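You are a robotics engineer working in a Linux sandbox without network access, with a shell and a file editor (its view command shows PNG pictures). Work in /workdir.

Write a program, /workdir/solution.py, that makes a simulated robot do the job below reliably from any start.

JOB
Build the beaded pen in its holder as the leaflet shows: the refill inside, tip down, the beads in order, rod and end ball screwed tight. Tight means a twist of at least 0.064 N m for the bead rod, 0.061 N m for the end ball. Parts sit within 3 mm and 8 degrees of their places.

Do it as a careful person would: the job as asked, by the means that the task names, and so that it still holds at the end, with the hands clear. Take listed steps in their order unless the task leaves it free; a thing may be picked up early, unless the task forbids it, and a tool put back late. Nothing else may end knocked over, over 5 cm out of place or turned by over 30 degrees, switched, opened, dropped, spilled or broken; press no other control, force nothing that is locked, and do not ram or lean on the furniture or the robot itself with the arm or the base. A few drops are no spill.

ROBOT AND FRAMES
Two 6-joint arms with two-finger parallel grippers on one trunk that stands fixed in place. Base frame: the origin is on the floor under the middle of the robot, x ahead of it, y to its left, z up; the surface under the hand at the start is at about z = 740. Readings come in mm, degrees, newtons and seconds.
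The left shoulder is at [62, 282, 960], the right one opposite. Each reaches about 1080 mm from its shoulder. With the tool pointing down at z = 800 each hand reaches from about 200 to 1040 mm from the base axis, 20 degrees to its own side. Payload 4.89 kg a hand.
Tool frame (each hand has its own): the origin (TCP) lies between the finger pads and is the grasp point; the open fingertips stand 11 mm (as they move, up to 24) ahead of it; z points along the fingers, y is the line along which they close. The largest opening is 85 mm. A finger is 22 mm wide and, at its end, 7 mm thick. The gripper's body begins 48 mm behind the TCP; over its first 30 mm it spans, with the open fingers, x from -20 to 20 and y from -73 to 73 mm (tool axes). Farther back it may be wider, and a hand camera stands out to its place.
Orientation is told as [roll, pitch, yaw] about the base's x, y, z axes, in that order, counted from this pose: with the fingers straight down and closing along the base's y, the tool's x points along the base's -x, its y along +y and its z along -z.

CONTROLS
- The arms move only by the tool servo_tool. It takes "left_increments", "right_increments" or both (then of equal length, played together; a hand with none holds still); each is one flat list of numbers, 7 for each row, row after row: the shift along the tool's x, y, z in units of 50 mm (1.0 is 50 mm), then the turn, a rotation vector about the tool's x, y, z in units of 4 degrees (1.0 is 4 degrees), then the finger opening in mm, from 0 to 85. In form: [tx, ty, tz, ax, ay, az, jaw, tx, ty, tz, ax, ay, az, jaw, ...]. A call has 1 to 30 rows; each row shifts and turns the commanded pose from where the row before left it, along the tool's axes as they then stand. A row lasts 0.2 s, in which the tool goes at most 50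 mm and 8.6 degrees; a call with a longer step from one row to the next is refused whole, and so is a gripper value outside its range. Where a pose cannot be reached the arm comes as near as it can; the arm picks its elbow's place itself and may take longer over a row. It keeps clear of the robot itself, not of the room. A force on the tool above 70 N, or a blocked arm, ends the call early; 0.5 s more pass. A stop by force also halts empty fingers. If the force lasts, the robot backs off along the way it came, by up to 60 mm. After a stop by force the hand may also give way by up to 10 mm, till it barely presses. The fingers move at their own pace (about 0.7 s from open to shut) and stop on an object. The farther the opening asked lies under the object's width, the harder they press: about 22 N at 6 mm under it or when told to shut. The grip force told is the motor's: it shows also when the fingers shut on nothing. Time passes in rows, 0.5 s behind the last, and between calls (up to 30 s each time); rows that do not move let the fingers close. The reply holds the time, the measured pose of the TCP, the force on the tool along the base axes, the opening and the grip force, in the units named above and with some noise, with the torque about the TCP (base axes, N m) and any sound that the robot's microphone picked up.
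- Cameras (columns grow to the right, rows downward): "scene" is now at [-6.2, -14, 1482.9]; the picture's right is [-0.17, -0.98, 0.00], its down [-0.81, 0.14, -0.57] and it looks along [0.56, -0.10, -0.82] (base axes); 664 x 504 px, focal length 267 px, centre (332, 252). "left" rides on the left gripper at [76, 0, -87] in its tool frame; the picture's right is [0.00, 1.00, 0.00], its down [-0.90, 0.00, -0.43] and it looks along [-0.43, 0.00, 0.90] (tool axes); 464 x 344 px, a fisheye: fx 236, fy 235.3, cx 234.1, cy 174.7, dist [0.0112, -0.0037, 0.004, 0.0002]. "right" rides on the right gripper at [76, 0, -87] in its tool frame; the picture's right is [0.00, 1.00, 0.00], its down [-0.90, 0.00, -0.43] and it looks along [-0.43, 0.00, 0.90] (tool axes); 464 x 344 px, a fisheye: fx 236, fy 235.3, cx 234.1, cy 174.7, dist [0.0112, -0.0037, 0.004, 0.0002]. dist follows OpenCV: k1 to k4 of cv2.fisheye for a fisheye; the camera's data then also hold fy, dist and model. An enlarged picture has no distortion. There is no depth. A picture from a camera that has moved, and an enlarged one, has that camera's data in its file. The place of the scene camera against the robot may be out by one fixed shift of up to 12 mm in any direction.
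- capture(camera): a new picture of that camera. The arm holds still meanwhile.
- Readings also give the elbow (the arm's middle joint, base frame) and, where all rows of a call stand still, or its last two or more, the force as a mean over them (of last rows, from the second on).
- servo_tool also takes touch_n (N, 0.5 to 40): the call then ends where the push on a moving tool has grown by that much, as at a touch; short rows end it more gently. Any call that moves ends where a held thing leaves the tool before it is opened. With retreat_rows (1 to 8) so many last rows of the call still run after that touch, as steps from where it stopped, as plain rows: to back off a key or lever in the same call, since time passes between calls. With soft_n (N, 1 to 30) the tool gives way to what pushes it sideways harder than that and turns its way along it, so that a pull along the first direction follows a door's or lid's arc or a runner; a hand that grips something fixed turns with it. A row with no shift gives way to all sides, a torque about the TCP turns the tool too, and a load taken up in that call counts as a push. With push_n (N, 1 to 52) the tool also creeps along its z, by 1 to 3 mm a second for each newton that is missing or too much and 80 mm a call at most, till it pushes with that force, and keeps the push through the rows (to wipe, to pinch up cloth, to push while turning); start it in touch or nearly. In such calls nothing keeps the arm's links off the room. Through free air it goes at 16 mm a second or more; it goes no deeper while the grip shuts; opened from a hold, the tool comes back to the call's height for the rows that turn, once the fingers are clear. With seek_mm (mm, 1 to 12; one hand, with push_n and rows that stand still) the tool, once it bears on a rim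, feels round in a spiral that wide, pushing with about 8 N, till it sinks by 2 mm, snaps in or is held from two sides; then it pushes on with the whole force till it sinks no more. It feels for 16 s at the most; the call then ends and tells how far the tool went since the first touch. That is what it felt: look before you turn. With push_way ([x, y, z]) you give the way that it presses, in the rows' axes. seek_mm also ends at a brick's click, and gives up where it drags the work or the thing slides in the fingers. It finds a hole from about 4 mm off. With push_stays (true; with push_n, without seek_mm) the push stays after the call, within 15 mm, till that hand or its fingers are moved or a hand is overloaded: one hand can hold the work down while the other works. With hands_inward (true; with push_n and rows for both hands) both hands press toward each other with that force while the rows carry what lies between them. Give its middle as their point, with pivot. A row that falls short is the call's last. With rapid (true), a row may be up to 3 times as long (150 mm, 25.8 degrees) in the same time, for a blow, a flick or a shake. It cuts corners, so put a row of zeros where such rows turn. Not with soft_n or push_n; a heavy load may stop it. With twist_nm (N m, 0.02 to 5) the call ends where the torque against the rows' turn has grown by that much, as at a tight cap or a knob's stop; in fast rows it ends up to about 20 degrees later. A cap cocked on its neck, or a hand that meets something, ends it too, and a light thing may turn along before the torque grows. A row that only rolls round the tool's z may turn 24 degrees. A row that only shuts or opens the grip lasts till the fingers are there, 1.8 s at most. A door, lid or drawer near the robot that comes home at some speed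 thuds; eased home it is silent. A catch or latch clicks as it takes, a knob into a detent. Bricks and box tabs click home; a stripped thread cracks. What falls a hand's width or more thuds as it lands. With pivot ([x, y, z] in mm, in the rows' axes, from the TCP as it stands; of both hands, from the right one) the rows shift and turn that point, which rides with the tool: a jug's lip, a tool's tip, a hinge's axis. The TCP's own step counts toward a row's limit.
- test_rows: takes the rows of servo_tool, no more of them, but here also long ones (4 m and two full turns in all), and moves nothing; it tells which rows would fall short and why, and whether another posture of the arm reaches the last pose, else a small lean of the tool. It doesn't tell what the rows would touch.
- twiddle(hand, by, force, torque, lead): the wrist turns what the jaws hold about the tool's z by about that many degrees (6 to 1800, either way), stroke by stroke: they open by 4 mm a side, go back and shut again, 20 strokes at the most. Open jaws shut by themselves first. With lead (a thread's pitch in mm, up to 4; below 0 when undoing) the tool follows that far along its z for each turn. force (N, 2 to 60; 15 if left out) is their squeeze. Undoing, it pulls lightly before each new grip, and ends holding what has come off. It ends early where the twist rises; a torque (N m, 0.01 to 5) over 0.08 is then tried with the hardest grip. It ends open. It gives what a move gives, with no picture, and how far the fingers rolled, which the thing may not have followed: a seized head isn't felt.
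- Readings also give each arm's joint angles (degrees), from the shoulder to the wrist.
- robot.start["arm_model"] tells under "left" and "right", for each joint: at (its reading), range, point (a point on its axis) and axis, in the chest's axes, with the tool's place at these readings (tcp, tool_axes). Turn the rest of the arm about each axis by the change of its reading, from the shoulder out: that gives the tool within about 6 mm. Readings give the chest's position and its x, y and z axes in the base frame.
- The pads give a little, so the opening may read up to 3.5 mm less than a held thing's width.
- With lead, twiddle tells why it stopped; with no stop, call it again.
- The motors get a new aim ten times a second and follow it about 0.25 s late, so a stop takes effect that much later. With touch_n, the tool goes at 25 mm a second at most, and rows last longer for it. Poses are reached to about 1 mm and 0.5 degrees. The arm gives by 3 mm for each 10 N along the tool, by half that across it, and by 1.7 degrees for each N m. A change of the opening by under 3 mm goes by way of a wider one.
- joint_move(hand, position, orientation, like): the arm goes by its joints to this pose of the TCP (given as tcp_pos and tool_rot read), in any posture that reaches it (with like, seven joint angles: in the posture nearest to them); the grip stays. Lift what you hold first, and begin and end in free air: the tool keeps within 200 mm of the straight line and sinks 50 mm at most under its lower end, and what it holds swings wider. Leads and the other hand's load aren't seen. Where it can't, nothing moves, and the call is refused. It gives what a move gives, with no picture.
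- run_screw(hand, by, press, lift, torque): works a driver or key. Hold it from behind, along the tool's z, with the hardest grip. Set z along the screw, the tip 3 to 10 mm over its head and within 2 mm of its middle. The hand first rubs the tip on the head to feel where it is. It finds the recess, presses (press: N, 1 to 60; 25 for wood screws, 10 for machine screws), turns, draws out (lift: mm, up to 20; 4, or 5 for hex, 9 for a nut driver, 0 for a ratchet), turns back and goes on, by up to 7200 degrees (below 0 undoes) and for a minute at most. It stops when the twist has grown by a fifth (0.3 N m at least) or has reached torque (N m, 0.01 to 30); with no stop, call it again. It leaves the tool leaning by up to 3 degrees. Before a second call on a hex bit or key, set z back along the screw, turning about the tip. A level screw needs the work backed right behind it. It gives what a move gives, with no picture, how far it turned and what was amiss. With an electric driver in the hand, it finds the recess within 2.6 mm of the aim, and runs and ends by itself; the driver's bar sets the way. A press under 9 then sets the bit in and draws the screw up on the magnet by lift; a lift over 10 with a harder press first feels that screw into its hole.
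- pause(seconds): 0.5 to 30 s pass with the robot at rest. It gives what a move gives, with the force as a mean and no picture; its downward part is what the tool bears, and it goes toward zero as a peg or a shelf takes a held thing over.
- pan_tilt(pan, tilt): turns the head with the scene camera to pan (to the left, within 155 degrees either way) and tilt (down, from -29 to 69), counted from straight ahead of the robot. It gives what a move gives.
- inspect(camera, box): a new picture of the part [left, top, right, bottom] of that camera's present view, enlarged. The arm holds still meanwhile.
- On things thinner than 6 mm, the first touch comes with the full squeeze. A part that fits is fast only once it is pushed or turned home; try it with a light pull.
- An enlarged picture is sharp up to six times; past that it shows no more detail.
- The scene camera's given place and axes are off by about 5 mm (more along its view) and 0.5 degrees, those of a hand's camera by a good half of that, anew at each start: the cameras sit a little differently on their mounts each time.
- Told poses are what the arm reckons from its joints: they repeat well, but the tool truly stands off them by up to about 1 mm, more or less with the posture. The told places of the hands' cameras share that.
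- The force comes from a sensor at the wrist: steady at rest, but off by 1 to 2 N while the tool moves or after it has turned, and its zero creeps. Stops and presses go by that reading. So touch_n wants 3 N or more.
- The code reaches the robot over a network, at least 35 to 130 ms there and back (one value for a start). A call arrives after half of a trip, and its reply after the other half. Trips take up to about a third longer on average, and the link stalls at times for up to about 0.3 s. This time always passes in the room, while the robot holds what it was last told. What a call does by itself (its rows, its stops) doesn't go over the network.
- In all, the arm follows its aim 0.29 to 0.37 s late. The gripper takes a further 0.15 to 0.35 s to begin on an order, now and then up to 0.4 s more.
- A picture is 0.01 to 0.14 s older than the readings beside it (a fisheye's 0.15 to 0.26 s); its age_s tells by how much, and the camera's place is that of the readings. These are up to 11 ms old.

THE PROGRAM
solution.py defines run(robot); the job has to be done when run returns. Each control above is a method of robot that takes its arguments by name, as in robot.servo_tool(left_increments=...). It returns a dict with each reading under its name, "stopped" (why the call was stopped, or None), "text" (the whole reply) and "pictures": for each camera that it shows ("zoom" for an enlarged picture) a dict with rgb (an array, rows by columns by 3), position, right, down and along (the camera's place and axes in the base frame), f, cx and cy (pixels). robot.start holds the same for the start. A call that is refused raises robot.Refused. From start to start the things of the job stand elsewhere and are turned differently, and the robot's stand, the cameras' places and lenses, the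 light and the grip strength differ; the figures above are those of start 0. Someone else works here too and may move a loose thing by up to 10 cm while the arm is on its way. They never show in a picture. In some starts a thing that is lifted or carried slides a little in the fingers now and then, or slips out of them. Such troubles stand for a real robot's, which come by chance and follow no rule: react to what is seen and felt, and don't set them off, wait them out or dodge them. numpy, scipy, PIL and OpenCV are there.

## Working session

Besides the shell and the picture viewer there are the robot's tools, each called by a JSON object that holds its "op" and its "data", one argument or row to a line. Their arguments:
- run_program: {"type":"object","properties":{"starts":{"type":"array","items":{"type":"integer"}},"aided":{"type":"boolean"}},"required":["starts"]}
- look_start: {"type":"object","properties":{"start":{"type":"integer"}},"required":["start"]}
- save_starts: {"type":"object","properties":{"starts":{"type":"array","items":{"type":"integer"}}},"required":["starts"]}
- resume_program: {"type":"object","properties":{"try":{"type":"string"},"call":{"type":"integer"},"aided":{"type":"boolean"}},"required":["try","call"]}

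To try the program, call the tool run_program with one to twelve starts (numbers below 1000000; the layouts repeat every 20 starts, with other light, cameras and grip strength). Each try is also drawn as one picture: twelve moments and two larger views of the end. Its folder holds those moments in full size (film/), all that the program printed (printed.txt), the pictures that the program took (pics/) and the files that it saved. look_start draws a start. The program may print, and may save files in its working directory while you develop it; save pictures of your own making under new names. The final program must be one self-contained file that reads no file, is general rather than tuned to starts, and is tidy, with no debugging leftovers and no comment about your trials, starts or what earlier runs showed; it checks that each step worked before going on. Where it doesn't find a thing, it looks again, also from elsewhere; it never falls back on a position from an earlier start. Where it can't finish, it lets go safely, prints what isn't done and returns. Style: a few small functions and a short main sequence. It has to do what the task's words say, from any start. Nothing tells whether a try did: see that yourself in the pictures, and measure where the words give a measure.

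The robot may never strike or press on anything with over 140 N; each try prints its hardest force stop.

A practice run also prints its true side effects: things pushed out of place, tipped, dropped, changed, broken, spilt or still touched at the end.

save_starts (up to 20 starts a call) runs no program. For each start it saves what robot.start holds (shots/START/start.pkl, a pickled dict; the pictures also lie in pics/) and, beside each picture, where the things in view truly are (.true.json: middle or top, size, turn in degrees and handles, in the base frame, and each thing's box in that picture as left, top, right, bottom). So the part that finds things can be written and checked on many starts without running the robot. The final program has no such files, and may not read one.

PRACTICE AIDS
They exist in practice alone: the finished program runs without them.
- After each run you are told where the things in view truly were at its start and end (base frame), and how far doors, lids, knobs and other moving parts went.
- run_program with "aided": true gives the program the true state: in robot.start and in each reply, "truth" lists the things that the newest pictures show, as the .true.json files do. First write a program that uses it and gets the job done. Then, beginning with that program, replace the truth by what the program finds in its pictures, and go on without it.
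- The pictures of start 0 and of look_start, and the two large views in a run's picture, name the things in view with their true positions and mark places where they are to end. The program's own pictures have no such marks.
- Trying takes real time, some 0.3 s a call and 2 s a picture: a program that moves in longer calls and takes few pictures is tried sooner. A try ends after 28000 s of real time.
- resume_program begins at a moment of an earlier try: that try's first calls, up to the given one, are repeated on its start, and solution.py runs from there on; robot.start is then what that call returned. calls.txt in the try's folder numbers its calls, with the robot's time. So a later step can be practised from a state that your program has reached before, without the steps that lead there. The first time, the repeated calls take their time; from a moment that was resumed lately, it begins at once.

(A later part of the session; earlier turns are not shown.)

```bash
cd /workdir; cat dev/src/a_geom.py dev/src/b_shapes.py dev/src/c_view.py
```

```text
"""Build the beaded pen in its holder with the right hand.

The head camera finds the parts by colour. The hand camera, calibrated on the holder, then fits
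each part's outline on the table, in the fingers and on the pen. Units: mm, degrees, newtons.
"""
from contextlib import suppress
from dataclasses import dataclass, replace
from heapq import heapify, heappop, heappush
from itertools import combinations, islice, product, takewhile

import cv2
import numpy as np
from numpy.linalg import inv, norm
from scipy.ndimage import maximum_filter1d
from scipy.optimize import least_squares
from scipy.spatial.transform import Rotation

TABLE = 740.0
UP = np.array([0.0, 0.0, 1.0])
FINGERTIP = 24.4                      # how far the nearly shut fingertips stand ahead of the TCP
LENS = np.array([76.4, 0.0, -86.4])   # the hand camera's place in the tool frame
RIGHT_SHOULDER = np.array([60.0, -420.0, 960.0])
ATTEMPTS = 12                         # for each part
RNG = np.random.default_rng(0)


class Trouble(Exception):
    """A step did not work out."""


# ---------------------------------------------------------------- poses (4 x 4 matrices)

def pose(place=(0, 0, 0), turn=(0, 0, 0)):
    """A pose from a place and a rotation vector in degrees."""
    out = np.eye(4)
    out[:3, :3] = Rotation.from_rotvec(np.array(turn, float), degrees=True).as_matrix()
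    out[:3, 3] = place
    return out


def turn_of(frame):
    return Rotation.from_matrix(frame[:3, :3]).as_rotvec(degrees=True)


def apply(frame, points):
    return np.asarray(points, float) @ frame[:3, :3].T + frame[:3, 3]


def unit(v):
    return v / (norm(v, axis=-1, keepdims=True) + 1e-12)


def heading(v):
    return np.degrees(np.arctan2(v[1], v[0]))


def angle(a, b):
    return np.degrees(np.arccos(np.clip(unit(a) @ unit(b), -1, 1)))


def swing(a, b):
    """The shortest rotation that takes direction a to direction b."""
    axis = np.cross(a, b)
    return pose(turn=(unit(axis) if norm(axis) > 1e-9 else np.array([1.0, 0, 0])) * angle(a, b))


def aim(yaw, pitch=0.0):
    """The tool's orientation: fingers down, then pitched so that the camera rises."""
    return pose(turn=(0, 0, yaw)) @ pose(turn=(0, 180, 0)) @ pose(turn=(0, pitch, 0))


def pin(frame, own, place):
    """The frame shifted so that its own point lies at the place."""
    return pose(np.asarray(place, float) - apply(frame, own)) @ frame


def flipped(frame, height):
    """The frame turned end for end about the point at that height on its axis."""
    return frame @ pose(UP * 2 * height, (180, 0, 0))


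def at_height(ray, z):
    start, way = ray
    return start + way * (z - start[2]) / way[2]


def raised(frame, height):
    return pose(UP * height) @ frame


# ---------------------------------------------------------------- the parts' shapes

@dataclass(eq=False)
class Shape:
    """A round or six-sided thing, with z along its axis from its foot."""
    body: list               # (z, radius) of the solid, for what it hides
    rings: list = ()         # (z, radius) of circular edges
    tubes: list = ()         # (z, radius) of both ends of a cylinder or cone
    balls: list = ()         # (z, radius)
    lines: list = ()         # (start, end) of straight edges
    middle: float = 0.0      # the height about which a fit turns it

    def edges(self, eye):
        """The outline as seen from the eye: points, tangents and whether they turn with it."""
        around = np.linspace(0, 2 * np.pi, 49)[:, None]
        across = unit(np.cross(UP, eye + [1e-6, 0, 0]))
        curves = [(r * np.c_[np.cos(around), np.sin(around), 0 * around] + z * UP, 1) for z, r in self.rings]
        curves += [(np.linspace(a, b, 3 + int(norm(np.subtract(a, b)) / 1.5)), 1) for a, b in self.lines]
        for (z0, r0, z1, r1), side in product(self.tubes, (-1, 1)):
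            lean = np.clip((r0 + (r1 - r0) * (eye[2] - z0) / (z1 - z0)) / np.hypot(*eye[:2]), -1, 1)
            out = side * np.sqrt(1 - lean ** 2) * across + lean * np.cross(across, UP)
            curves.append((np.linspace(r0 * out + z0 * UP, r1 * out + z1 * UP, 4 + int((z1 - z0) / 1.5)), 1))
        for z, r in self.balls:
            seen = (eye - z * UP) / r
            k, fine = 1 / (seen @ seen), np.linspace(0, 2 * np.pi, 97)[:, None]
            rim = np.cos(fine) * across + np.sin(fine) * np.cross(unit(seen), across)
            curves.append(((seen * k + np.sqrt(1 - k) * rim) * r + z * UP, 0))
        return (np.vstack([(c[1:] + c[:-1]) / 2 for c, _ in curves]),
                np.vstack([unit(np.diff(c, axis=0)) for c, _ in curves]),
                np.concatenate([np.full(len(c) - 1, rigid, bool) for c, rigid in curves]))

    def radius(self, heights):
        return np.interp(heights, *np.array(self.body, float).T, 0, 0)

    def hides(self, points):
        return np.hypot(points[..., 0], points[..., 1]) < self.radius(points[..., 2]) - 0.25


def hexagon(z, flat):
    corners = [apply(pose(UP * z, UP * a), (flat * 1.1547, 0, 0)) for a in range(30, 391, 60)]
    return list(zip(corners, corners[1:]))


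def sphere(z, r, low, high):
    return [(h, np.sqrt(max(r * r - (h - z) ** 2, 0))) for h in np.linspace(low, high, 25)]


def upon(shape, height, others):
    """A shape at a height on the pen's axis, partly hidden by the other (shape, height) pairs."""
    zs = np.arange(-60, 130, 0.25)
    radii = [s.radius(zs + height - up) for s, up in others + [(shape, height)]]
    return replace(shape, body=list(zip(zs, np.max(radii, 0))))


POST = Shape([(8, 17), (53.7, 17)], rings=[(53.7, 16.75)], lines=hexagon(53.7, 6.9), middle=53.7)
PLATE = Shape([(0, 17), (54, 17)], middle=8, lines=[
    ((-42, 28, 8), (42, 28, 8)), ((-42, -28, 8), (42, -28, 8)),
    ((51, -20, 8), (51, 20, 8)), ((-51, -20, 8), (-51, 20, 8))])
BARREL = Shape([(0, 2.5), (17, 6.5), (71.4, 6.5), (71.5, 5), (78.4, 5)],
               rings=[(78.5, 3.5), (78.5, 4.3), (71.5, 5)], tubes=[(0, 2.5, 16, 6.3)], middle=60,
               lines=hexagon(71.3, 6.45) + hexagon(17, 6.45)
               + [(a, a + 54 * UP) for a, _ in hexagon(17, 6.42)])
REFILL = Shape([(0, 0.8), (7.9, 1.6), (8, 2.8), (77.4, 2.8)], rings=[(8, 2.8), (67.8, 2.8), (77.5, 2.75)],
               tubes=[(8, 2.8, 77, 2.8), (0.5, 1, 5, 1)], middle=66)
ROD = Shape([(0, 6.7), (24.5, 6.9), (25.4, 5.8), (25.5, 1.5), (86.8, 1.5), (87.7, 0.6)],
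            rings=[(0, 6.7), (25.5, 5.8), (24.5, 6.9), (25.5, 1.5), (87.8, 0.66), (86.8, 1.5)],
            tubes=[(0, 6.7, 21, 6.7), (26, 1.5, 86.8, 1.5)], middle=60)
ROUND = Shape(sphere(7.35, 8.1, 0, 14.5), rings=[(0, 2.7), (14.6, 2.7)], balls=[(7.35, 8.16)], middle=7.35)
DOTTED = Shape([(0, 8), (2.3, 9.55), (13.9, 9.55), (16.1, 8)],
               rings=[(16.2, 8), (16.2, 2.65), (0, 8), (0, 2.65), (2.3, 9.55), (13.9, 9.55)],
               tubes=[(2.3, 9.55, 13.9, 9.55)], middle=8.1)
SPACER = Shape([(0, 5.5), (1.2, 6.6), (4.8, 6.6), (5.9, 5.5)],
               rings=[(6, 5.53), (6, 2.7), (0, 5.53), (0, 2.7), (1.2, 6.6), (4.8, 6.6)], middle=3)
BALL = Shape(sphere(5.4, 6.5, 0.1, 11.9), rings=[(0, 2.7)], balls=[(5.4, 6.5)], middle=5.4)

# ---------------------------------------------------------------- pictures and outline fits

def camera_of(picture):
    camera = pose(picture["position"])
    camera[:3, :3] = np.column_stack([picture[k] for k in ("right", "down", "along")])
    return camera


def thin_edges(rgb):
    """A picture's edges, one pixel wide, as (cos, sin) of twice their direction."""
    gy, gx = np.gradient(cv2.GaussianBlur(rgb, (0, 0), 1.5), axis=(0, 1))
    field = np.dstack([(gx * gx - gy * gy).sum(2), 2 * (gx * gy).sum(2)])
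    power = norm(field, axis=2)
    half = np.arctan2(field[..., 1], field[..., 0]) / 2
    grid = np.dstack(np.mgrid[:power.shape[0], :power.shape[1]][::-1]).astype(np.float32)
    step = np.dstack([np.cos(half), np.sin(half)])
    crest = np.all([power >= cv2.remap(power, grid + s * step, None, cv2.INTER_LINEAR) for s in (-1, 1)], 0)
    return field * (crest / (power + 1 + 8 * np.median(power[power > 0])))[..., None]


class View:
    """An enlarged picture with its camera; tool and jaw say where the fingers were."""

    def __init__(self, picture, fix=np.eye(4), tool=None, jaw=85.0):
        self.told = camera_of(picture)
        self.camera, self.tool, self.jaw = self.told @ fix, tool, jaw
        self.rgb = np.asarray(picture["rgb"], np.float32)
        self.f, self.centre = picture["f"], np.array([picture["cx"], picture["cy"]]) - 0.5
        self.edges, self.fields = thin_edges(self.rgb), {}

    @property
    def eye(self):
        return self.camera[:3, 3]

    def pixels(self, points):
        seen = (points - self.eye) @ self.camera[:3, :3]
        return self.centre + self.f * seen[..., :2] / np.maximum(seen[..., 2:], 1)

    def sample(self, image, points):
        """The image's values where a 2-D array of points shows; 0 outside the picture."""
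        return cv2.remap(image, self.pixels(points).astype(np.float32), None, cv2.INTER_LINEAR)

    def shows(self, points):
        """Which of the points lie in the picture and not behind a finger."""
        uv = self.pixels(points)
        shown = ((uv > 3) & (uv < np.array(self.rgb.shape[1::-1]) - 4)).all(-1)
        if self.tool is not None:
            way = apply(inv(self.tool), sight_lines(points, self.eye, np.arange(0.5, 150, 3)))
            finger = (abs(way[..., 0]) < 12) & (way[..., 2] < FINGERTIP + 0.5)
            shown &= ~(finger & (abs(way[..., 1]) > self.jaw / 2 - 0.2)).any(-1)
        return shown

    def edge_field(self, blur):
        """The picture's edges, blurred so that a full edge still counts as 1."""
        if blur not in self.fields:
            self.fields[blur] = cv2.GaussianBlur(self.edges, (0, 0), blur) * np.float32(2.5 * blur)
        return self.fields[blur]

    def edge_along(self, curves, blur):
        """How well each point of a 2-D array of curves' points lies on an edge that runs its way."""
        du, dv = unit(np.gradient(self.pixels(curves), axis=1)).transpose(2, 0, 1)
        return (self.sample(self.edge_field(blur), curves) * np.dstack([dv * dv - du * du, -2 * du * dv])).sum(2)


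def sight_lines(points, eye, steps):
    return points[:, None] + unit(eye - points)[:, None] * steps[:, None]


def outline(view, shape, frame, floor=-np.inf):
    """The visible outline of a shape: points, their doubled normals in the picture, rigidity."""
    eye = apply(inv(frame), view.eye)
    own, tangents, rigid = shape.edges(eye)
    points = apply(frame, own)
    keep = ~shape.hides(sight_lines(own, eye, np.geomspace(0.3, 90, 45))).any(1)
    keep &= view.shows(points) & (points[:, 2] > floor)
    du, dv = unit(view.pixels(points + 0.1 * tangents @ frame[:3, :3].T) - view.pixels(points)).T
    return points[keep], np.c_[dv * dv - du * du, -2 * du * dv][keep], rigid[keep]


def climb(score, reach, count, rounds):
    """The best six numbers within the reach, by a random search that breeds its best."""
    tries = np.vstack([np.zeros(6), RNG.uniform(-1, 1, (count, 6)) * reach])
    for n in range(rounds):
        best = tries[np.argsort(-score(tries))[:40]]
        a, b, c = best[RNG.integers(40, size=(3, 300))]
        young = a + 0.6 * (b - c) + RNG.normal(size=a.shape) * reach * 0.15 * 0.7 ** n
        tries = np.vstack([best, young.clip(-reach, reach)])
    return tries[0]


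def locate(views, shape, guess, reach, axes=np.eye(4), floor=-np.inf):
    """Fit a shape's outline to the views; returns its pose and the share of the outline found.

    reach bounds the shifts (mm) and turns (degrees) from the guess, along the given axes.
    """
    reach, axes = np.array(reach, float), axes[:3, :3]
    frame, total, match = guess, np.zeros(6), 0.0
    for blur, span, count in ((4.0, reach, 4000), (2.0, np.minimum(reach, [1.5] * 3 + [5] * 3), 600),
                              (1.2, np.minimum(reach, [0.4] * 3 + [2] * 3), 300)):
        pivot = apply(frame, UP * shape.middle)
        seen = [(view, *outline(view, shape, frame, floor)) for view in views]
        seen = [s for s in seen if len(s[1])]
        size = sum(len(s[1]) for s in seen)
        if size < 15:
            return guess, 0.0

        def found(steps):
            turns = Rotation.from_rotvec(steps[:, 3:] @ axes.T, degrees=True).as_matrix()
            rows = []
            for view, points, normals, rigid in seen:
                moved = np.where(rigid[:, None], (points - pivot) @ turns.transpose(0, 2, 1) + pivot, points)
                field = view.sample(view.edge_field(blur), moved + (steps[:, :3] @ axes.T)[:, None])
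                rows.append((field * normals).sum(2).clip(-0.2, 1.0))
            return np.hstack(rows)

        def score(steps):
            return found(steps).mean(1) - 0.02 * (((total + steps) / (reach + 1e-9)) ** 2).sum(1)

        step = climb(score, span, count, 12)
        total += step
        match = (found(step[None]) > 0.3).mean()
        frame = pose(pivot + axes @ step[:3], axes @ step[3:]) @ pose(-pivot) @ frame
    return frame, match


def best_fit(views, shape, guesses, reach, **options):
    return max((locate(views, shape, guess, reach, **options) for guess in guesses), key=lambda fit: fit[1])


def spun(frame):
    """Starting poses for the fit of a six-sided thing whose turn is not known."""
    return [frame @ pose(turn=UP * turn) for turn in (0, 20, 40)]


def bore(views, frame, shape):
    """The pose of a round part, turned to where its hole shows best, and how well it shows."""
    centre = apply(frame, UP * shape.middle)
    ways = unit(RNG.normal(size=(20000, 3)))
    first = unit(np.cross(ways, [0.1, 0.2, 1]))[:, None]
    around = np.linspace(0, 2 * np.pi, 24, endpoint=False)[:, None]
    spokes = np.cos(around) * first + np.sin(around) * np.cross(ways[:, None], first)
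    score = np.zeros(len(ways))
    for view, (z, r) in product(views, shape.rings):
        inner, rim, outer = (centre + ways[:, None] * (z - shape.middle) + k * r * spokes for k in (0.45, 1, 1.3))
        edge, light = view.edge_along(rim, 2.0), np.log(view.rgb.mean(2) + 8)
        dark = np.percentile(view.sample(light, outer), 30, axis=1) - np.median(view.sample(light, inner), axis=1)
        facing = np.sign(z - shape.middle) * ways @ unit(view.eye - centre)
        score += (edge.clip(-0.2, 0.7).mean(1) + dark.clip(-0.3, 0.4) - 0.2) * np.interp(facing, [0.3, 0.55], [0, 1])
    return pin(swing(UP, ways[score.argmax()]), UP * shape.middle, centre), score.max()
```

```bash
cd /workdir; cat dev/src/d_colour.py dev/src/e_hand.py
```

```text
# ---------------------------------------------------------------- finding things by colour

PALETTE = {          # log red/green, log blue/green and log green, each against the table's wood
    "wood": (0, 0, 0), "shade": (0, 0, -0.5), "slate": (-0.21, 0.42, -0.6), "dark": (-0.15, 0.35, -2),
    "white": (-0.12, 0.31, 0.15), "grey": (-0.12, 0.28, -0.2), "brown": (0.19, 0.08, -1.2),
    "brass": (0.2, -0.6, -0.6), "gold": (0.07, -0.3, -0.5), "yellow": (0.02, -0.72, 0),
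    "green": (-0.6, -0.2, -0.4), "teal": (-0.5, 0.25, -0.85), "blue": (-0.22, 0.78, -1),
    "pink": (0.27, 0.46, -0.25), "purple": (0.21, 0.98, -0.85), "steel": (-0.12, 0.27, -0.65)}


def tints(rgb):
    r, g, b = np.moveaxis(np.log(rgb + 4), -1, 0)
    return np.stack([r - g, b - g, g], -1)


def unlike(tint, colours):
    """How far a tint is from the nearest of the colours, pale or deep, whatever its brightness."""
    grey = np.array(PALETTE["grey"][:2])
    return np.min([norm(tint[..., :2] - grey - depth * (PALETTE[colour][:2] - grey), axis=-1)
                   for colour, depth in product(colours, (1, 1.25, 1.5, 2))], 0)


class Survey:
    """The table around a place as seen from one eye, as a map at 1 mm a pixel."""

    def __init__(self, views, around):
        self.eye, self.corner = views[0].eye, np.r_[around[:2] - 550, TABLE + 8]
        grid = self.corner + np.dstack([*np.mgrid[:1100, :1100][::-1], np.zeros((1100, 1100))])
        rgb = np.zeros(grid.shape, np.float32)
        for view in views:
            inside = view.sample(np.ones(view.rgb.shape[:2], np.float32), grid) > 0.999
            rgb[inside] = view.sample(view.rgb, grid)[inside]
        tint = tints(cv2.GaussianBlur(rgb, (0, 0), 0.8))
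        warm = (tint[..., 0] > 0.03) & (tint[..., 1] < -0.2)
        if warm.sum() < 1000:
            raise Trouble("the table is not in view")
        self.wood = np.median(tint[warm & (tint[..., 2] >= np.median(tint[warm, 2]))], 0)
        tint -= self.wood
        wood = np.float32(warm & (abs(tint[..., 0]) < 0.13))[..., None]      # its cast varies in the shade
        tint[..., :2] -= cv2.blur(tint[..., :2] * wood, (61, 61)) / (cv2.blur(wood, (61, 61))[..., None] + 0.05)
        self.tint, self.edges = tint, thin_edges(rgb)
        self.labels = np.argmin([self.distance(tint, colour) for colour in PALETTE], 0)

    @staticmethod
    def distance(tint, colour):
        return np.sqrt((tint - np.float32(PALETTE[colour])) ** 2 @ np.float32([1.5, 1, 0.1]))

    def mask(self, colours):
        return np.uint8(np.isin(self.labels, [list(PALETTE).index(c) for c in colours]))

    def patches(self, colours, area):
        """Patches of about that area that are not drawn on paper: (misfit, their table points)."""
        mask = cv2.morphologyEx(self.mask(colours), cv2.MORPH_CLOSE, np.ones((3, 3)))
        mask = cv2.morphologyEx(mask, cv2.MORPH_OPEN, np.ones((4, 4) if area > 500 else (2, 2)))
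        _, numbers, boxes, _ = cv2.connectedComponentsWithStats(mask)
        paper, table, found = self.mask(["white"]), self.mask(["wood", "shade", "slate", "grey"]), []
        for n, (x, y, w, h, size) in enumerate(boxes):
            window = np.s_[max(y - 12, 0):y + h + 12, max(x - 12, 0):x + w + 12]
            if n and area / (6 if area > 500 else 12) < size < area * 5:
                own = numbers[window] == n
                if paper[window][~own].mean() < 0.4:
                    points = np.argwhere(own)[:, ::-1] + [window[1].start, window[0].start] + self.corner[:2]
                    found.append((abs(np.log(size / area)) + 1 - table[window][~own].mean(), points))
        return sorted(found, key=lambda patch: patch[0])

    def discs(self, colours, radius):
        """Round things of about that radius and one of the colours: (misfit, their table point)."""
        y, x = np.mgrid[-13:14, -13:14]
        far = np.hypot(x, y) + 1e-6
        rim, face = np.exp(-(far - 0.9 * radius) ** 2), abs(far - 4) < 1.2
        roundness = sum(cv2.filter2D(self.edges[..., n], -1, rim * way / far ** 2)
                        for n, way in enumerate((x * x - y * y, 2 * x * y))) * 1.8 / rim.sum()
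        tint = cv2.filter2D(self.tint, -1, face / face.sum())
        misfit = 1 - roundness + np.min([self.distance(tint, colour) for colour in colours], 0)
        peaks = np.argwhere((misfit == cv2.erode(misfit, np.ones((21, 21)))) & (misfit < 1.1))
        return [(2 * misfit[y, x], self.corner[None, :2] + (x, y)) for y, x in peaks]

    def ray(self, points):
        """The line of sight through the middle of a patch."""
        return self.eye, np.r_[points.mean(0), self.corner[2]] - self.eye

    def erase(self, point):
        """Forget what showed at a point."""
        x, y = (at_height((self.eye, point - self.eye), self.corner[2]) - self.corner)[:2].astype(int).clip(13)
        self.edges[y - 13:y + 13, x - 13:x + 13] = 0

    def leaflet(self, holder):
        """The foot of the leaflet (x along it, y away from the holder) and how much of it shows."""
        paper = cv2.morphologyEx(self.mask(["white", "grey"]), cv2.MORPH_OPEN, np.ones((7, 7)))
        rim = paper & cv2.dilate(self.mask(["wood", "shade"]), np.ones((7, 7)))
        points = np.argwhere(rim)[:, ::-1] + self.corner[:2] - holder[:2]
        points = np.c_[points, 0 * points[:, 0]][norm(points, axis=1) < 380]
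        frames = [pose(turn=UP * a) for a in np.arange(-180, 10, 1.0)]
        counts = np.array([np.histogram(points @ f[:3, 1], np.arange(60, 260, 4))[0] for f in frames])
        turn, step = np.unravel_index(counts.argmax(), counts.shape)
        if counts.max() < 150:
            raise Trouble("the leaflet is not in view")
        along, away = (points @ frames[turn][:3, :2]).T
        along = np.sort(along[abs(away - 62 - 4 * step) < 4])
        ends = max(np.split(along, np.flatnonzero(np.diff(along) > 60) + 1), key=len)[[0, -1]]
        return pose(holder) @ frames[turn] @ pose((ends.mean(), 60 + 4 * step, 0)), ends[1] - ends[0]


# ---------------------------------------------------------------- the arm

def yaw_of(tool):
    """The tool's yaw, in the range that the right wrist passes without meeting its stop."""
    middle = heading(tool[:3, 3] - RIGHT_SHOULDER) - 12
    return (heading(tool[:3, 1]) - 90 - middle + 180) % 360 - 180 + middle


def path(start, goal, stride=45.0):
    """Poses from start to goal, each a row's length from the last; start itself is left out."""
    spin = yaw_of(goal) - yaw_of(start)
    rest = turn_of(inv(start) @ pose(turn=-UP * spin) @ goal)
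    shift = goal[:3, 3] - start[:3, 3]
    count = 1 + int(max(norm(shift) / stride, (abs(spin) + norm(rest)) / 8))
    return [pin(pose(turn=UP * spin * t) @ start @ pose(turn=rest * t), (0, 0, 0), start[:3, 3] + shift * t)
            for t in np.arange(1, count + 1) / count]


class Hand:
    """One arm: goal is the pose its tool was last told, tool the one it reads."""

    def __init__(self, robot, side):
        self.robot, self.side, self.jaw, self.fix = robot, side, 85.0, np.eye(4)
        self.offset = np.zeros(3)         # from the tool's readings to where its camera puts it
        self.read(robot.start)
        self.lens = robot.start["pictures"][side]
        self.mount = pin(inv(self.tool) @ camera_of(self.lens), (0, 0, 0), LENS)

    def read(self, reply):
        turn = Rotation.from_euler("xyz", reply[f"{self.side}_tool_rot"], degrees=True).as_rotvec(degrees=True)
        self.goal = self.tool = pose(self.offset + reply[f"{self.side}_tcp_pos"], turn) @ aim(0)
        self.width = reply[f"{self.side}_gripper_width"]
        return reply["stopped"]

    def rows(self, poses):
        steps = [inv(a) @ b for a, b in zip([self.goal] + poses, poses)]
        return {f"{self.side}_increments": [float(v) for s in steps for v in (*s[:3, 3] / 50, *turn_of(s) / 4, self.jaw)]}

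    def way(self, goals, stride=45.0):
        """The poses, a row apart, that lead from the present one through the goals."""
        poses = [self.goal]
        for goal in goals:
            poses += path(poses[-1], goal, stride)
        return poses

    def can(self, *goals):
        """Whether the arm can pass through the goals."""
        poses = self.way(goals)
        return "short" not in self.robot.test_rows(**self.rows(poses[:0:-1 - len(poses) // 30][::-1]))["text"]

    def move(self, *goals, jaw=None, stride=45.0, rest=1, **options):
        """Pass through the goals and rest for some rows; returns why it stopped short, or None."""
        self.jaw = self.jaw if jaw is None else jaw
        poses = self.way(goals, stride)
        poses = poses[1:] + poses[-1:] * rest
        for n in range(0, len(poses), 30):
            rows = poses[n:n + 30]
            if stopped := self.read(self.robot.servo_tool(**self.rows(rows), **options)):
                return stopped
            miss = inv(self.tool) @ rows[-1]
            if norm(miss[:3, 3]) > 4 or norm(turn_of(miss)) > 3:
                return "the arm fell short"
            if norm(miss[:3, 3]) < 0.8 and norm(turn_of(miss)) < 0.4:
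                self.goal = rows[-1]
            elif poses[n + 30:]:
                return self.move(*poses[n + 30:], rest=0, **options)
        return None

    def reach(self, *goals, **options):
        """Like move, but it must arrive."""
        if stopped := self.move(*goals, **options):
            raise Trouble(stopped)

    def look(self, point, radius):
        """An enlarged picture of what lies within the radius of a point."""
        x, y, z = seen = apply(inv(self.tool @ self.mount @ self.fix), point)
        off = np.arctan2(np.hypot(x, y), z)
        bent = off * (1 + np.dot(self.lens["dist"], off ** np.array([2, 4, 6, 8])))
        middle = np.array([self.lens["cx"], self.lens["cy"]]) + self.lens["f"] * bent * unit(np.array([x, y]))
        half = int(np.clip(self.lens["f"] * radius / norm(seen), 38, 120))
        middle = middle.clip(half, np.array(self.lens["rgb"].shape[1::-1]) - half).astype(int)
        reply = self.robot.inspect(camera=self.side, box=[int(v) for v in (*middle - half, *middle + half)])
        picture = reply["pictures"]["zoom"]
        change = picture["position"] - apply(self.tool, LENS)
        self.offset, self.tool, self.goal = self.offset + change, pose(change) @ self.tool, pose(change) @ self.goal
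        return View(picture, self.fix, self.tool, self.width)


def gripper(jaw):
    """Points on the outside of the fingers, the gripper's body, the wrist and the camera."""
    points = []
    for z, side in product((FINGERTIP, 18, 11, 3, -5, -12, -20, -28, -36, -48, -63, -78), (-1, 1)):
        thick, wide = np.interp(z, [-48, -35, -20, -11, 11, 18], [60, 50, 24, 13, 13, 7]), 11 + 3 * (z < -11) + 6 * (z < -40)
        ys = np.linspace(jaw / 2 * (z > -40), min(jaw / 2 + thick, 73), 3 + int(thick / 7))
        points += product(np.linspace(-wide, wide, 5), side * ys, [z])
    for z, a in product((-78, -110, -142, -175, -210, -250, -290), np.radians(np.arange(0, 360, 15))):
        points.append(np.interp(z, [-210, -142], [60, 42]) * np.array([np.cos(a), np.sin(a), 0]) + UP * z)
    points += product(np.arange(40, 101, 12), np.arange(-24, 25, 12), (-72, -95, -120))
    return np.array(points)


# ---------------------------------------------------------------- what is in the way

def block(frame, top, size=(0, 0), radius=0.0):
    """An upright solid: a rectangle in the frame's xy, widened by a radius, up to a height."""
    return [*frame[:2, 3], *unit(frame[:2, 0]), size[0] / 2, size[1] / 2, radius, top]


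def gaps(blocks, points):
    """For each point and block, how far the point lies beside it and above it."""
    x, y, c, s, long, wide, radius, top = np.array(blocks).T
    dx, dy = points[:, :1] - x, points[:, 1:2] - y
    aside = np.hypot((abs(c * dx + s * dy) - long).clip(0), (abs(c * dy - s * dx) - wide).clip(0))
    return aside - radius - 1e-6, points[:, 2:] - top


def clearance(blocks, points):
    """How far the points keep from the blocks. Heights are known best, so they count fivefold."""
    aside, above = gaps(blocks, points)
    return np.maximum(aside, 5 * above).min()


def roomiest(options, blocks, points, wanted):
    """The poses of (cost, tool pose) options, best first once crowding is added to the cost."""
    queue = [(cost, n, False, tool) for n, (cost, tool) in enumerate(options)]
    heapify(queue)
    while queue:
        cost, n, judged, tool = heappop(queue)
        if judged:
            yield tool
        elif abs(yaw_of(tool) - heading(tool[:3, 3] - RIGHT_SHOULDER) + 12) < 165:
            room = clearance(blocks, apply(tool, points))
            if room > 0.5:
                heappush(queue, (cost + 6 * max(1 - room / wanted, 0) ** 2, n, True, tool))
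```

```bash
cd /workdir; cat dev/src/f_bench.py
```

```text
# ---------------------------------------------------------------- the parts

@dataclass(eq=False)
class Part:
    """Heights are along the part's own axis, but those of its foot are over the table."""
    name: str
    shape: Shape
    colour: str
    mark: float              # the height at which that colour shows
    kept: float              # its foot's height where it is laid out
    hold: float              # the height at which it is gripped
    width: float             # and its width there
    seat: float              # its foot's height in the finished pen
    enter: float             # how far it must overlap what takes it before it may be let go
    screwed: bool = False

    @property
    def length(self):
        return self.shape.body[-1][0]

    @property
    def radius(self):
        return max(r for _, r in self.shape.body)

    @property
    def long(self):
        return self.shape in SLOTS


STEPS = [
    Part("barrel", BARREL, "teal", 51, 6, 60, 13, 8, 26),
    Part("refill", REFILL, "blue", 74, 6, 66, 5.6, 21, 45),
    Part("bead rod", ROD, "brass", 18, 6, 60, 3, 80.2, 1.5, screwed=True),
    Part("pink bead", ROUND, "pink", 7.35, 0, 7.35, 16.2, 105.4, 12),
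    Part("first spacer", SPACER, "gold", 3, 14, 3, 13.1, 120.2, 8),
    Part("dotted bead", DOTTED, "white", 11, 0, 8.1, 19, 126.1, 12),
    Part("second spacer", SPACER, "gold", 3, 14, 3, 13.1, 142.1, 8),
    Part("yellow bead", ROUND, "yellow", 7.35, 0, 7.35, 16.2, 148.1, 10),
    Part("end ball", BALL, "steel", 5.4, 14, 5.4, 13, 161.9, 2, screwed=True)]
SLOTS = {BARREL: -46.0, REFILL: 0.0, ROD: 47.0}          # the long parts' places along the rack,
AREAS = {BARREL: 400, REFILL: 35, ROD: 220}              # the areas of their main colours from above
BANDS = {BARREL: {"brass": (0, 17), "teal": (17, 71)},   # and the heights between which colours show
         REFILL: {"white": (8, 68), "blue": (68, 77)}, ROD: {"brass": (0, 87)}}


# ---------------------------------------------------------------- the workplace

class Bench:
    """What is known of the table and the pen, with the hand that works there."""

    def __init__(self, robot):
        self.robot, self.hand = robot, Hand(robot, "right")
        self.things, self.slots, self.built, self.surveys = {}, {}, [], 0
        self.holder = self.pen = np.eye(4)
        self.map = self.rack = self.picked = None
        self.table, self.facing = TABLE, 0.0

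    @property
    def tall(self):
        """The height of the pen as far as it is built."""
        return max([POST.middle] + [part.seat + part.length for part in self.built])

    def blocks(self, *but):
        """All obstacles but the named ones."""
        pen = [block(pose(apply(self.pen, UP * self.tall)), self.table + self.tall, radius=11)] * bool(self.built)
        return [b for name, blocks in {**self.things, "pen": pen}.items() if name not in but for b in blocks]

    def route(self, goal, points):
        """The lowest way to the goal on which the tool's points keep clear of everything."""
        blocks = self.blocks() + [block(self.holder, self.table + (25 if self.built[2:] else 85), (4000, 4000))]
        way, lifts = self.hand.way([goal], stride=30), []
        for tool in way:
            aside, above = gaps(blocks, apply(tool, points))
            lifts.append((15 - above[aside < 15]).max(initial=0))
        lifts = maximum_filter1d(lifts, 3)
        lifts = np.minimum(np.maximum.accumulate(lifts), np.maximum.accumulate(lifts[::-1])[::-1])
        return [raised(tool, lift) for tool, lift in zip(way, lifts)] + [goal]

    def go(self, goals, jaw, above=0.0, load=()):
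        """Go to, or to a height above, the first goal that the arm can reach; returns that goal."""
        hand, failed = self.hand, []
        points = np.vstack([gripper(max(hand.width, jaw)), *load])
        for goal in takewhile(lambda _: len(failed) < 40, goals):
            if all(norm(goal - other) > 20 or norm(turn_of(inv(goal) @ other)) > 5 for other in failed):
                up, *rest = self.route(raised(goal, above), points)
                if hand.can(up, *rest, goal):
                    if up[2, 3] > hand.goal[2, 3] + 0.1:
                        hand.reach(up, rest=0)
                    hand.reach(*rest, jaw=jaw, rest=2)
                    return goal
                failed.append(goal)
        raise Trouble("the hand cannot get there")

    def views(self, point, radius, near=70):
        """Slanted pictures of a point, each from a side about a right angle from the others."""
        blocks, yaws = self.blocks(), []
        while True:
            options = []
            for yaw, height, slant in product(self.facing + np.arange(-180, 180, 15), near + np.arange(0, 161, 40), (42, 28)):
                tool = pin(aim(yaw), (76 - (87 + height) * np.tan(np.radians(slant)), 0, height), point)
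                sight = sight_lines(point[None], apply(tool, LENS), np.arange(16, 200, 6))[0]
                apart = min((abs((yaw - other + 180) % 360 - 180) for other in yaws), default=90)
                options.append((abs(apart - 90) / 20 + abs(yaw - self.facing) / 150 + (height - near) / 80
                                + (slant < 30) + 4 * (clearance(blocks, sight) < 3), tool))
            yaws.append(yaw_of(self.go(roomiest(options, blocks, gripper(70), 30), jaw=70)))
            yield self.hand.look(point, radius)

    def shows(self, views, point, part):
        """Whether the part's colour shows at the point in one of the views."""
        spread = RNG.uniform(-1, 1, (1, 200, 2)) * min(part.radius * 0.65, 5)
        seen = [np.median(tints(v.sample(v.rgb, point + spread @ v.camera[:3, :2].T)[0]), 0) for v in views]
        return unlike(seen - self.map.wood, [part.colour]).min() < 0.28


def head_survey(robot, around):
    """A survey through the head camera, from four enlarged pictures."""
    tiles = [robot.inspect(camera="scene", box=[x, y, x + 200, y + 150]) for x, y in product((137, 327), (107, 247))]
    return Survey([View(tile["pictures"]["zoom"]) for tile in tiles], around)


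def survey(bench):
    """Map the table through the hand camera, each time from another place."""
    hand, centre = bench.hand, bench.holder[:3, 3]
    turn, aside = [(0, 0), (-35, -130), (35, 130), (25, -70), (-25, 70)][bench.surveys % 5]
    bench.surveys += 1
    frame = pose(centre, UP * bench.facing)
    bench.go([pin(aim(bench.facing + turn, 6), LENS, apply(frame, (-70, aside, 470 - back / 2)) - (back, back, 0))
              for back in (0, 50, 100)], jaw=85)
    frame = pose(apply(frame, (-40, aside, 0)), UP * (bench.facing + turn))
    tiles = ((250, -300), (250, 300), (0, -330), (0, 330), (0, 0))
    bench.map = Survey([hand.look(apply(frame, (*tile, 0)), 200) for tile in tiles], centre)
    note_things(bench)


def note_leaflet(bench, foot, length):
    """Note the leaflet, which leans back, and keep away from what is behind it or far beside it."""
    size = (450 + abs(420 - length), 200)
    bench.things["leaflet"] = [block(foot @ pose((0, 100 + 9 * n, 0)), TABLE + 25 * (n + 1), size) for n in range(11)]
    bench.things["beyond"] = [block(foot @ pose((x, y, 0)), TABLE + top, (long, 200))
                              for x, y, top, long in ((0, 320, 1000, 3000), (950, 120, 280, 1000))]


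def note_things(bench):
    """Note the leaflet, the bead board, the rack and the loose parts of the last survey."""
    things, seen, table = bench.things, bench.map, bench.table
    with suppress(Trouble):
        foot, length = seen.leaflet(bench.holder[:3, 3])
        if abs(420 - length) < 40:
            note_leaflet(bench, foot, length)
    for misfit, points in seen.patches(["slate", "steel", "grey"], 15000):
        middle, size, turn = cv2.minAreaRect(np.float32(points))
        if min(size) > 110 and max(size) < 150 and norm(middle - bench.holder[:2, 3]) < 400:
            board = pose((*middle, 0), UP * turn)
            things["board"] = [block(board, table + 8, (138, 138))]
            things["pegs"] = [block(board @ pose((x, y, 0)), table + 29, radius=9) for x, y in product((-48, 0, 48), repeat=2)]
    for part in STEPS[len(bench.built):]:
        for ray in sightings(bench, part)[:part.kept < 10]:
            note_part(bench, part, pose(at_height(ray, table + part.kept + part.mark) - UP * part.mark))


def note_part(bench, part, frame):
    """Note where a part is; two parts that stand in the rack also tell where that is."""
    heights = np.arange(0, part.length + 3, 4)
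    bench.things[part.name] = [block(pose(p), p[2] + 2 + r * norm(frame[:2, 2]), radius=r + 0.5) for p, r in zip(
        apply(frame, heights[:, None] * UP), part.shape.radius(heights.clip(0, part.length)))]
    if part.long and frame[2, 2] > 0.95:
        bench.slots[SLOTS[part.shape]] = frame[:3, 3]
    for (a, p), (b, q) in combinations(sorted(bench.slots.items()), 2):
        if abs(norm(q - p) - (b - a)) < 8:
            bench.rack = pose(p, UP * heading(q - p)) @ pose((-a, 0, 0))
            bench.things["rack"] = [block(bench.rack, bench.table + 6, (140, 44)),
                                    block(bench.rack @ pose((-23, 0, 0)), bench.table + 36, (90, 38))]
            break


def sightings(bench, part):
    """Lines of sight to what may be the part in the last survey, the likeliest first."""
    seen, ranked = bench.map, []
    colours = [part.colour] + ["white"] * (part.shape is SPACER)       # its flat face mirrors the lamp
    for misfit, points in seen.patches(colours, AREAS[part.shape]) if part.long else seen.discs(colours, part.radius):
        spot = at_height(seen.ray(points), bench.table + part.kept + part.mark)
        sight = sight_lines(spot[None], seen.eye, np.arange(-30, 250, 3))[0]
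        on_pen = bench.built and clearance([block(bench.holder, bench.table + bench.tall)], sight[sight[:, 2] > bench.table + 50]) < 10
        on_peg = "pegs" in bench.things and clearance(bench.things["pegs"], spot[None] - UP * 50) < 0
        cost = misfit + (norm(spot - bench.holder[:3, 3]) / 400) ** 2 + on_peg * (-0.7 if part.kept > 10 else 1)
        if cost < 4 and not on_pen and clearance(bench.things["leaflet"], spot[None]) > 0:
            ranked.append((cost, seen.ray(points)))
    if part.long and bench.rack is not None:
        ranked.append((1.0, (apply(bench.rack, (SLOTS[part.shape], 0, 0)), UP)))
    return [ray for _, ray in sorted(ranked, key=lambda entry: entry[0])]


def set_up(bench):
    """Park the left arm, find the holder and the leaflet, calibrate the hand camera and survey."""
    robot, hand, left = bench.robot, bench.hand, Hand(bench.robot, "left")
    left.move(raised(left.goal, 1150 - left.goal[2, 3]), pin(aim(0), (0, 0, 0), (110, 720, 1200)))
    hand.reach(raised(hand.goal, 1150 - hand.goal[2, 3]))
    for aside in (None, (380, -560, 1200), (650, -500, 1250)):
        if aside:
            hand.move(pin(aim(0), (0, 0, 0), aside))
        seen = head_survey(robot, np.array([600.0, 0, 0]))
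        for _, points in seen.patches(["brown"], 6000)[:2]:
            spot = at_height(seen.ray(points), TABLE + 18) - UP * 18
            with suppress(Trouble):
                leaflet, length = seen.leaflet(spot)
                note_leaflet(bench, leaflet, length)
                bench.holder, bench.facing = pose(spot), heading(leaflet[:3, 1])
                calibrate(bench)
                note_leaflet(bench, pose(bench.holder[:3, 3] - spot) @ leaflet, length)
                return survey(bench)
    raise Trouble("the holder was not found")


def calibrate(bench):
    """Look at the holder's socket from many sides; that tells its place and the camera's mount."""
    hand, top = bench.hand, UP * POST.middle

    def look(point, yaw, pitch, own, radius):
        options = [(abs(more) / 60, pin(aim(bench.facing + yaw + more, pitch), own, point)) for more in range(-120, 121, 20)]
        bench.go(roomiest(options, bench.blocks(), gripper(85), 20), jaw=85)
        return hand.look(point, radius)

    wide = look(apply(bench.holder, top), 0, 0, (-30, 0, 240), 95)
    post, match = locate([wide], POST, bench.holder, (28, 28, 0, 0, 0, 30))
    if match < 0.45:
        raise Trouble("that is not the holder")
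    seen = []
    for posture in ((0, 0, (0, 0, 150)), (-50, 0, (0, 0, 80)), (-50, 20, (30, 0, 100)), (0, 0, (40, 60, 80)),
                    (0, -20, (0, 0, 90)), (50, 0, (40, -60, 80)), (50, 0, (0, 0, 80))):
        view = look(apply(post, top), *posture, 28)
        frame, match = best_fit([view], POST, spun(post), (8, 8, 0, 0, 0, 12))
        frame, match = locate([view], POST, frame, (3, 3, 4, 0, 0, 8))
        if match > 0.6:
            seen.append((view, view.pixels(apply(frame, top))))
    if len(seen) < 6:
        raise Trouble("the socket does not show well")

    def misses(x):
        for view, _ in seen:
            view.camera = view.told @ pose(x[3:6], x[6:])
        return np.r_[np.ravel([view.pixels(x[:3]) - pixel for view, pixel in seen]), x[3:6] / 3, x[6:] / 0.5,
                     x[2] - TABLE - POST.middle]

    x = least_squares(misses, np.r_[apply(post, top), np.zeros(6)], loss="soft_l1").x
    hand.fix = pose(x[3:6], x[6:])
    bench.holder, _ = best_fit([view for view, _ in seen], POST, spun(pose(x[:3] - top)), (0, 0, 0, 0, 0, 15))
    bench.pen, bench.table = bench.holder, bench.holder[2, 3]
    wide.camera = wide.told @ hand.fix
    plate, _ = locate([wide], PLATE, pose(x[:3] - top, UP * (bench.facing + 90)), (1, 1, 0, 0, 0, 35))
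    bench.things["table"] = [block(plate, bench.table, (4000, 4000))]
    bench.things["holder"] = [block(plate, bench.table + 8.5, (102, 56)), block(plate, x[2], radius=17)]
```

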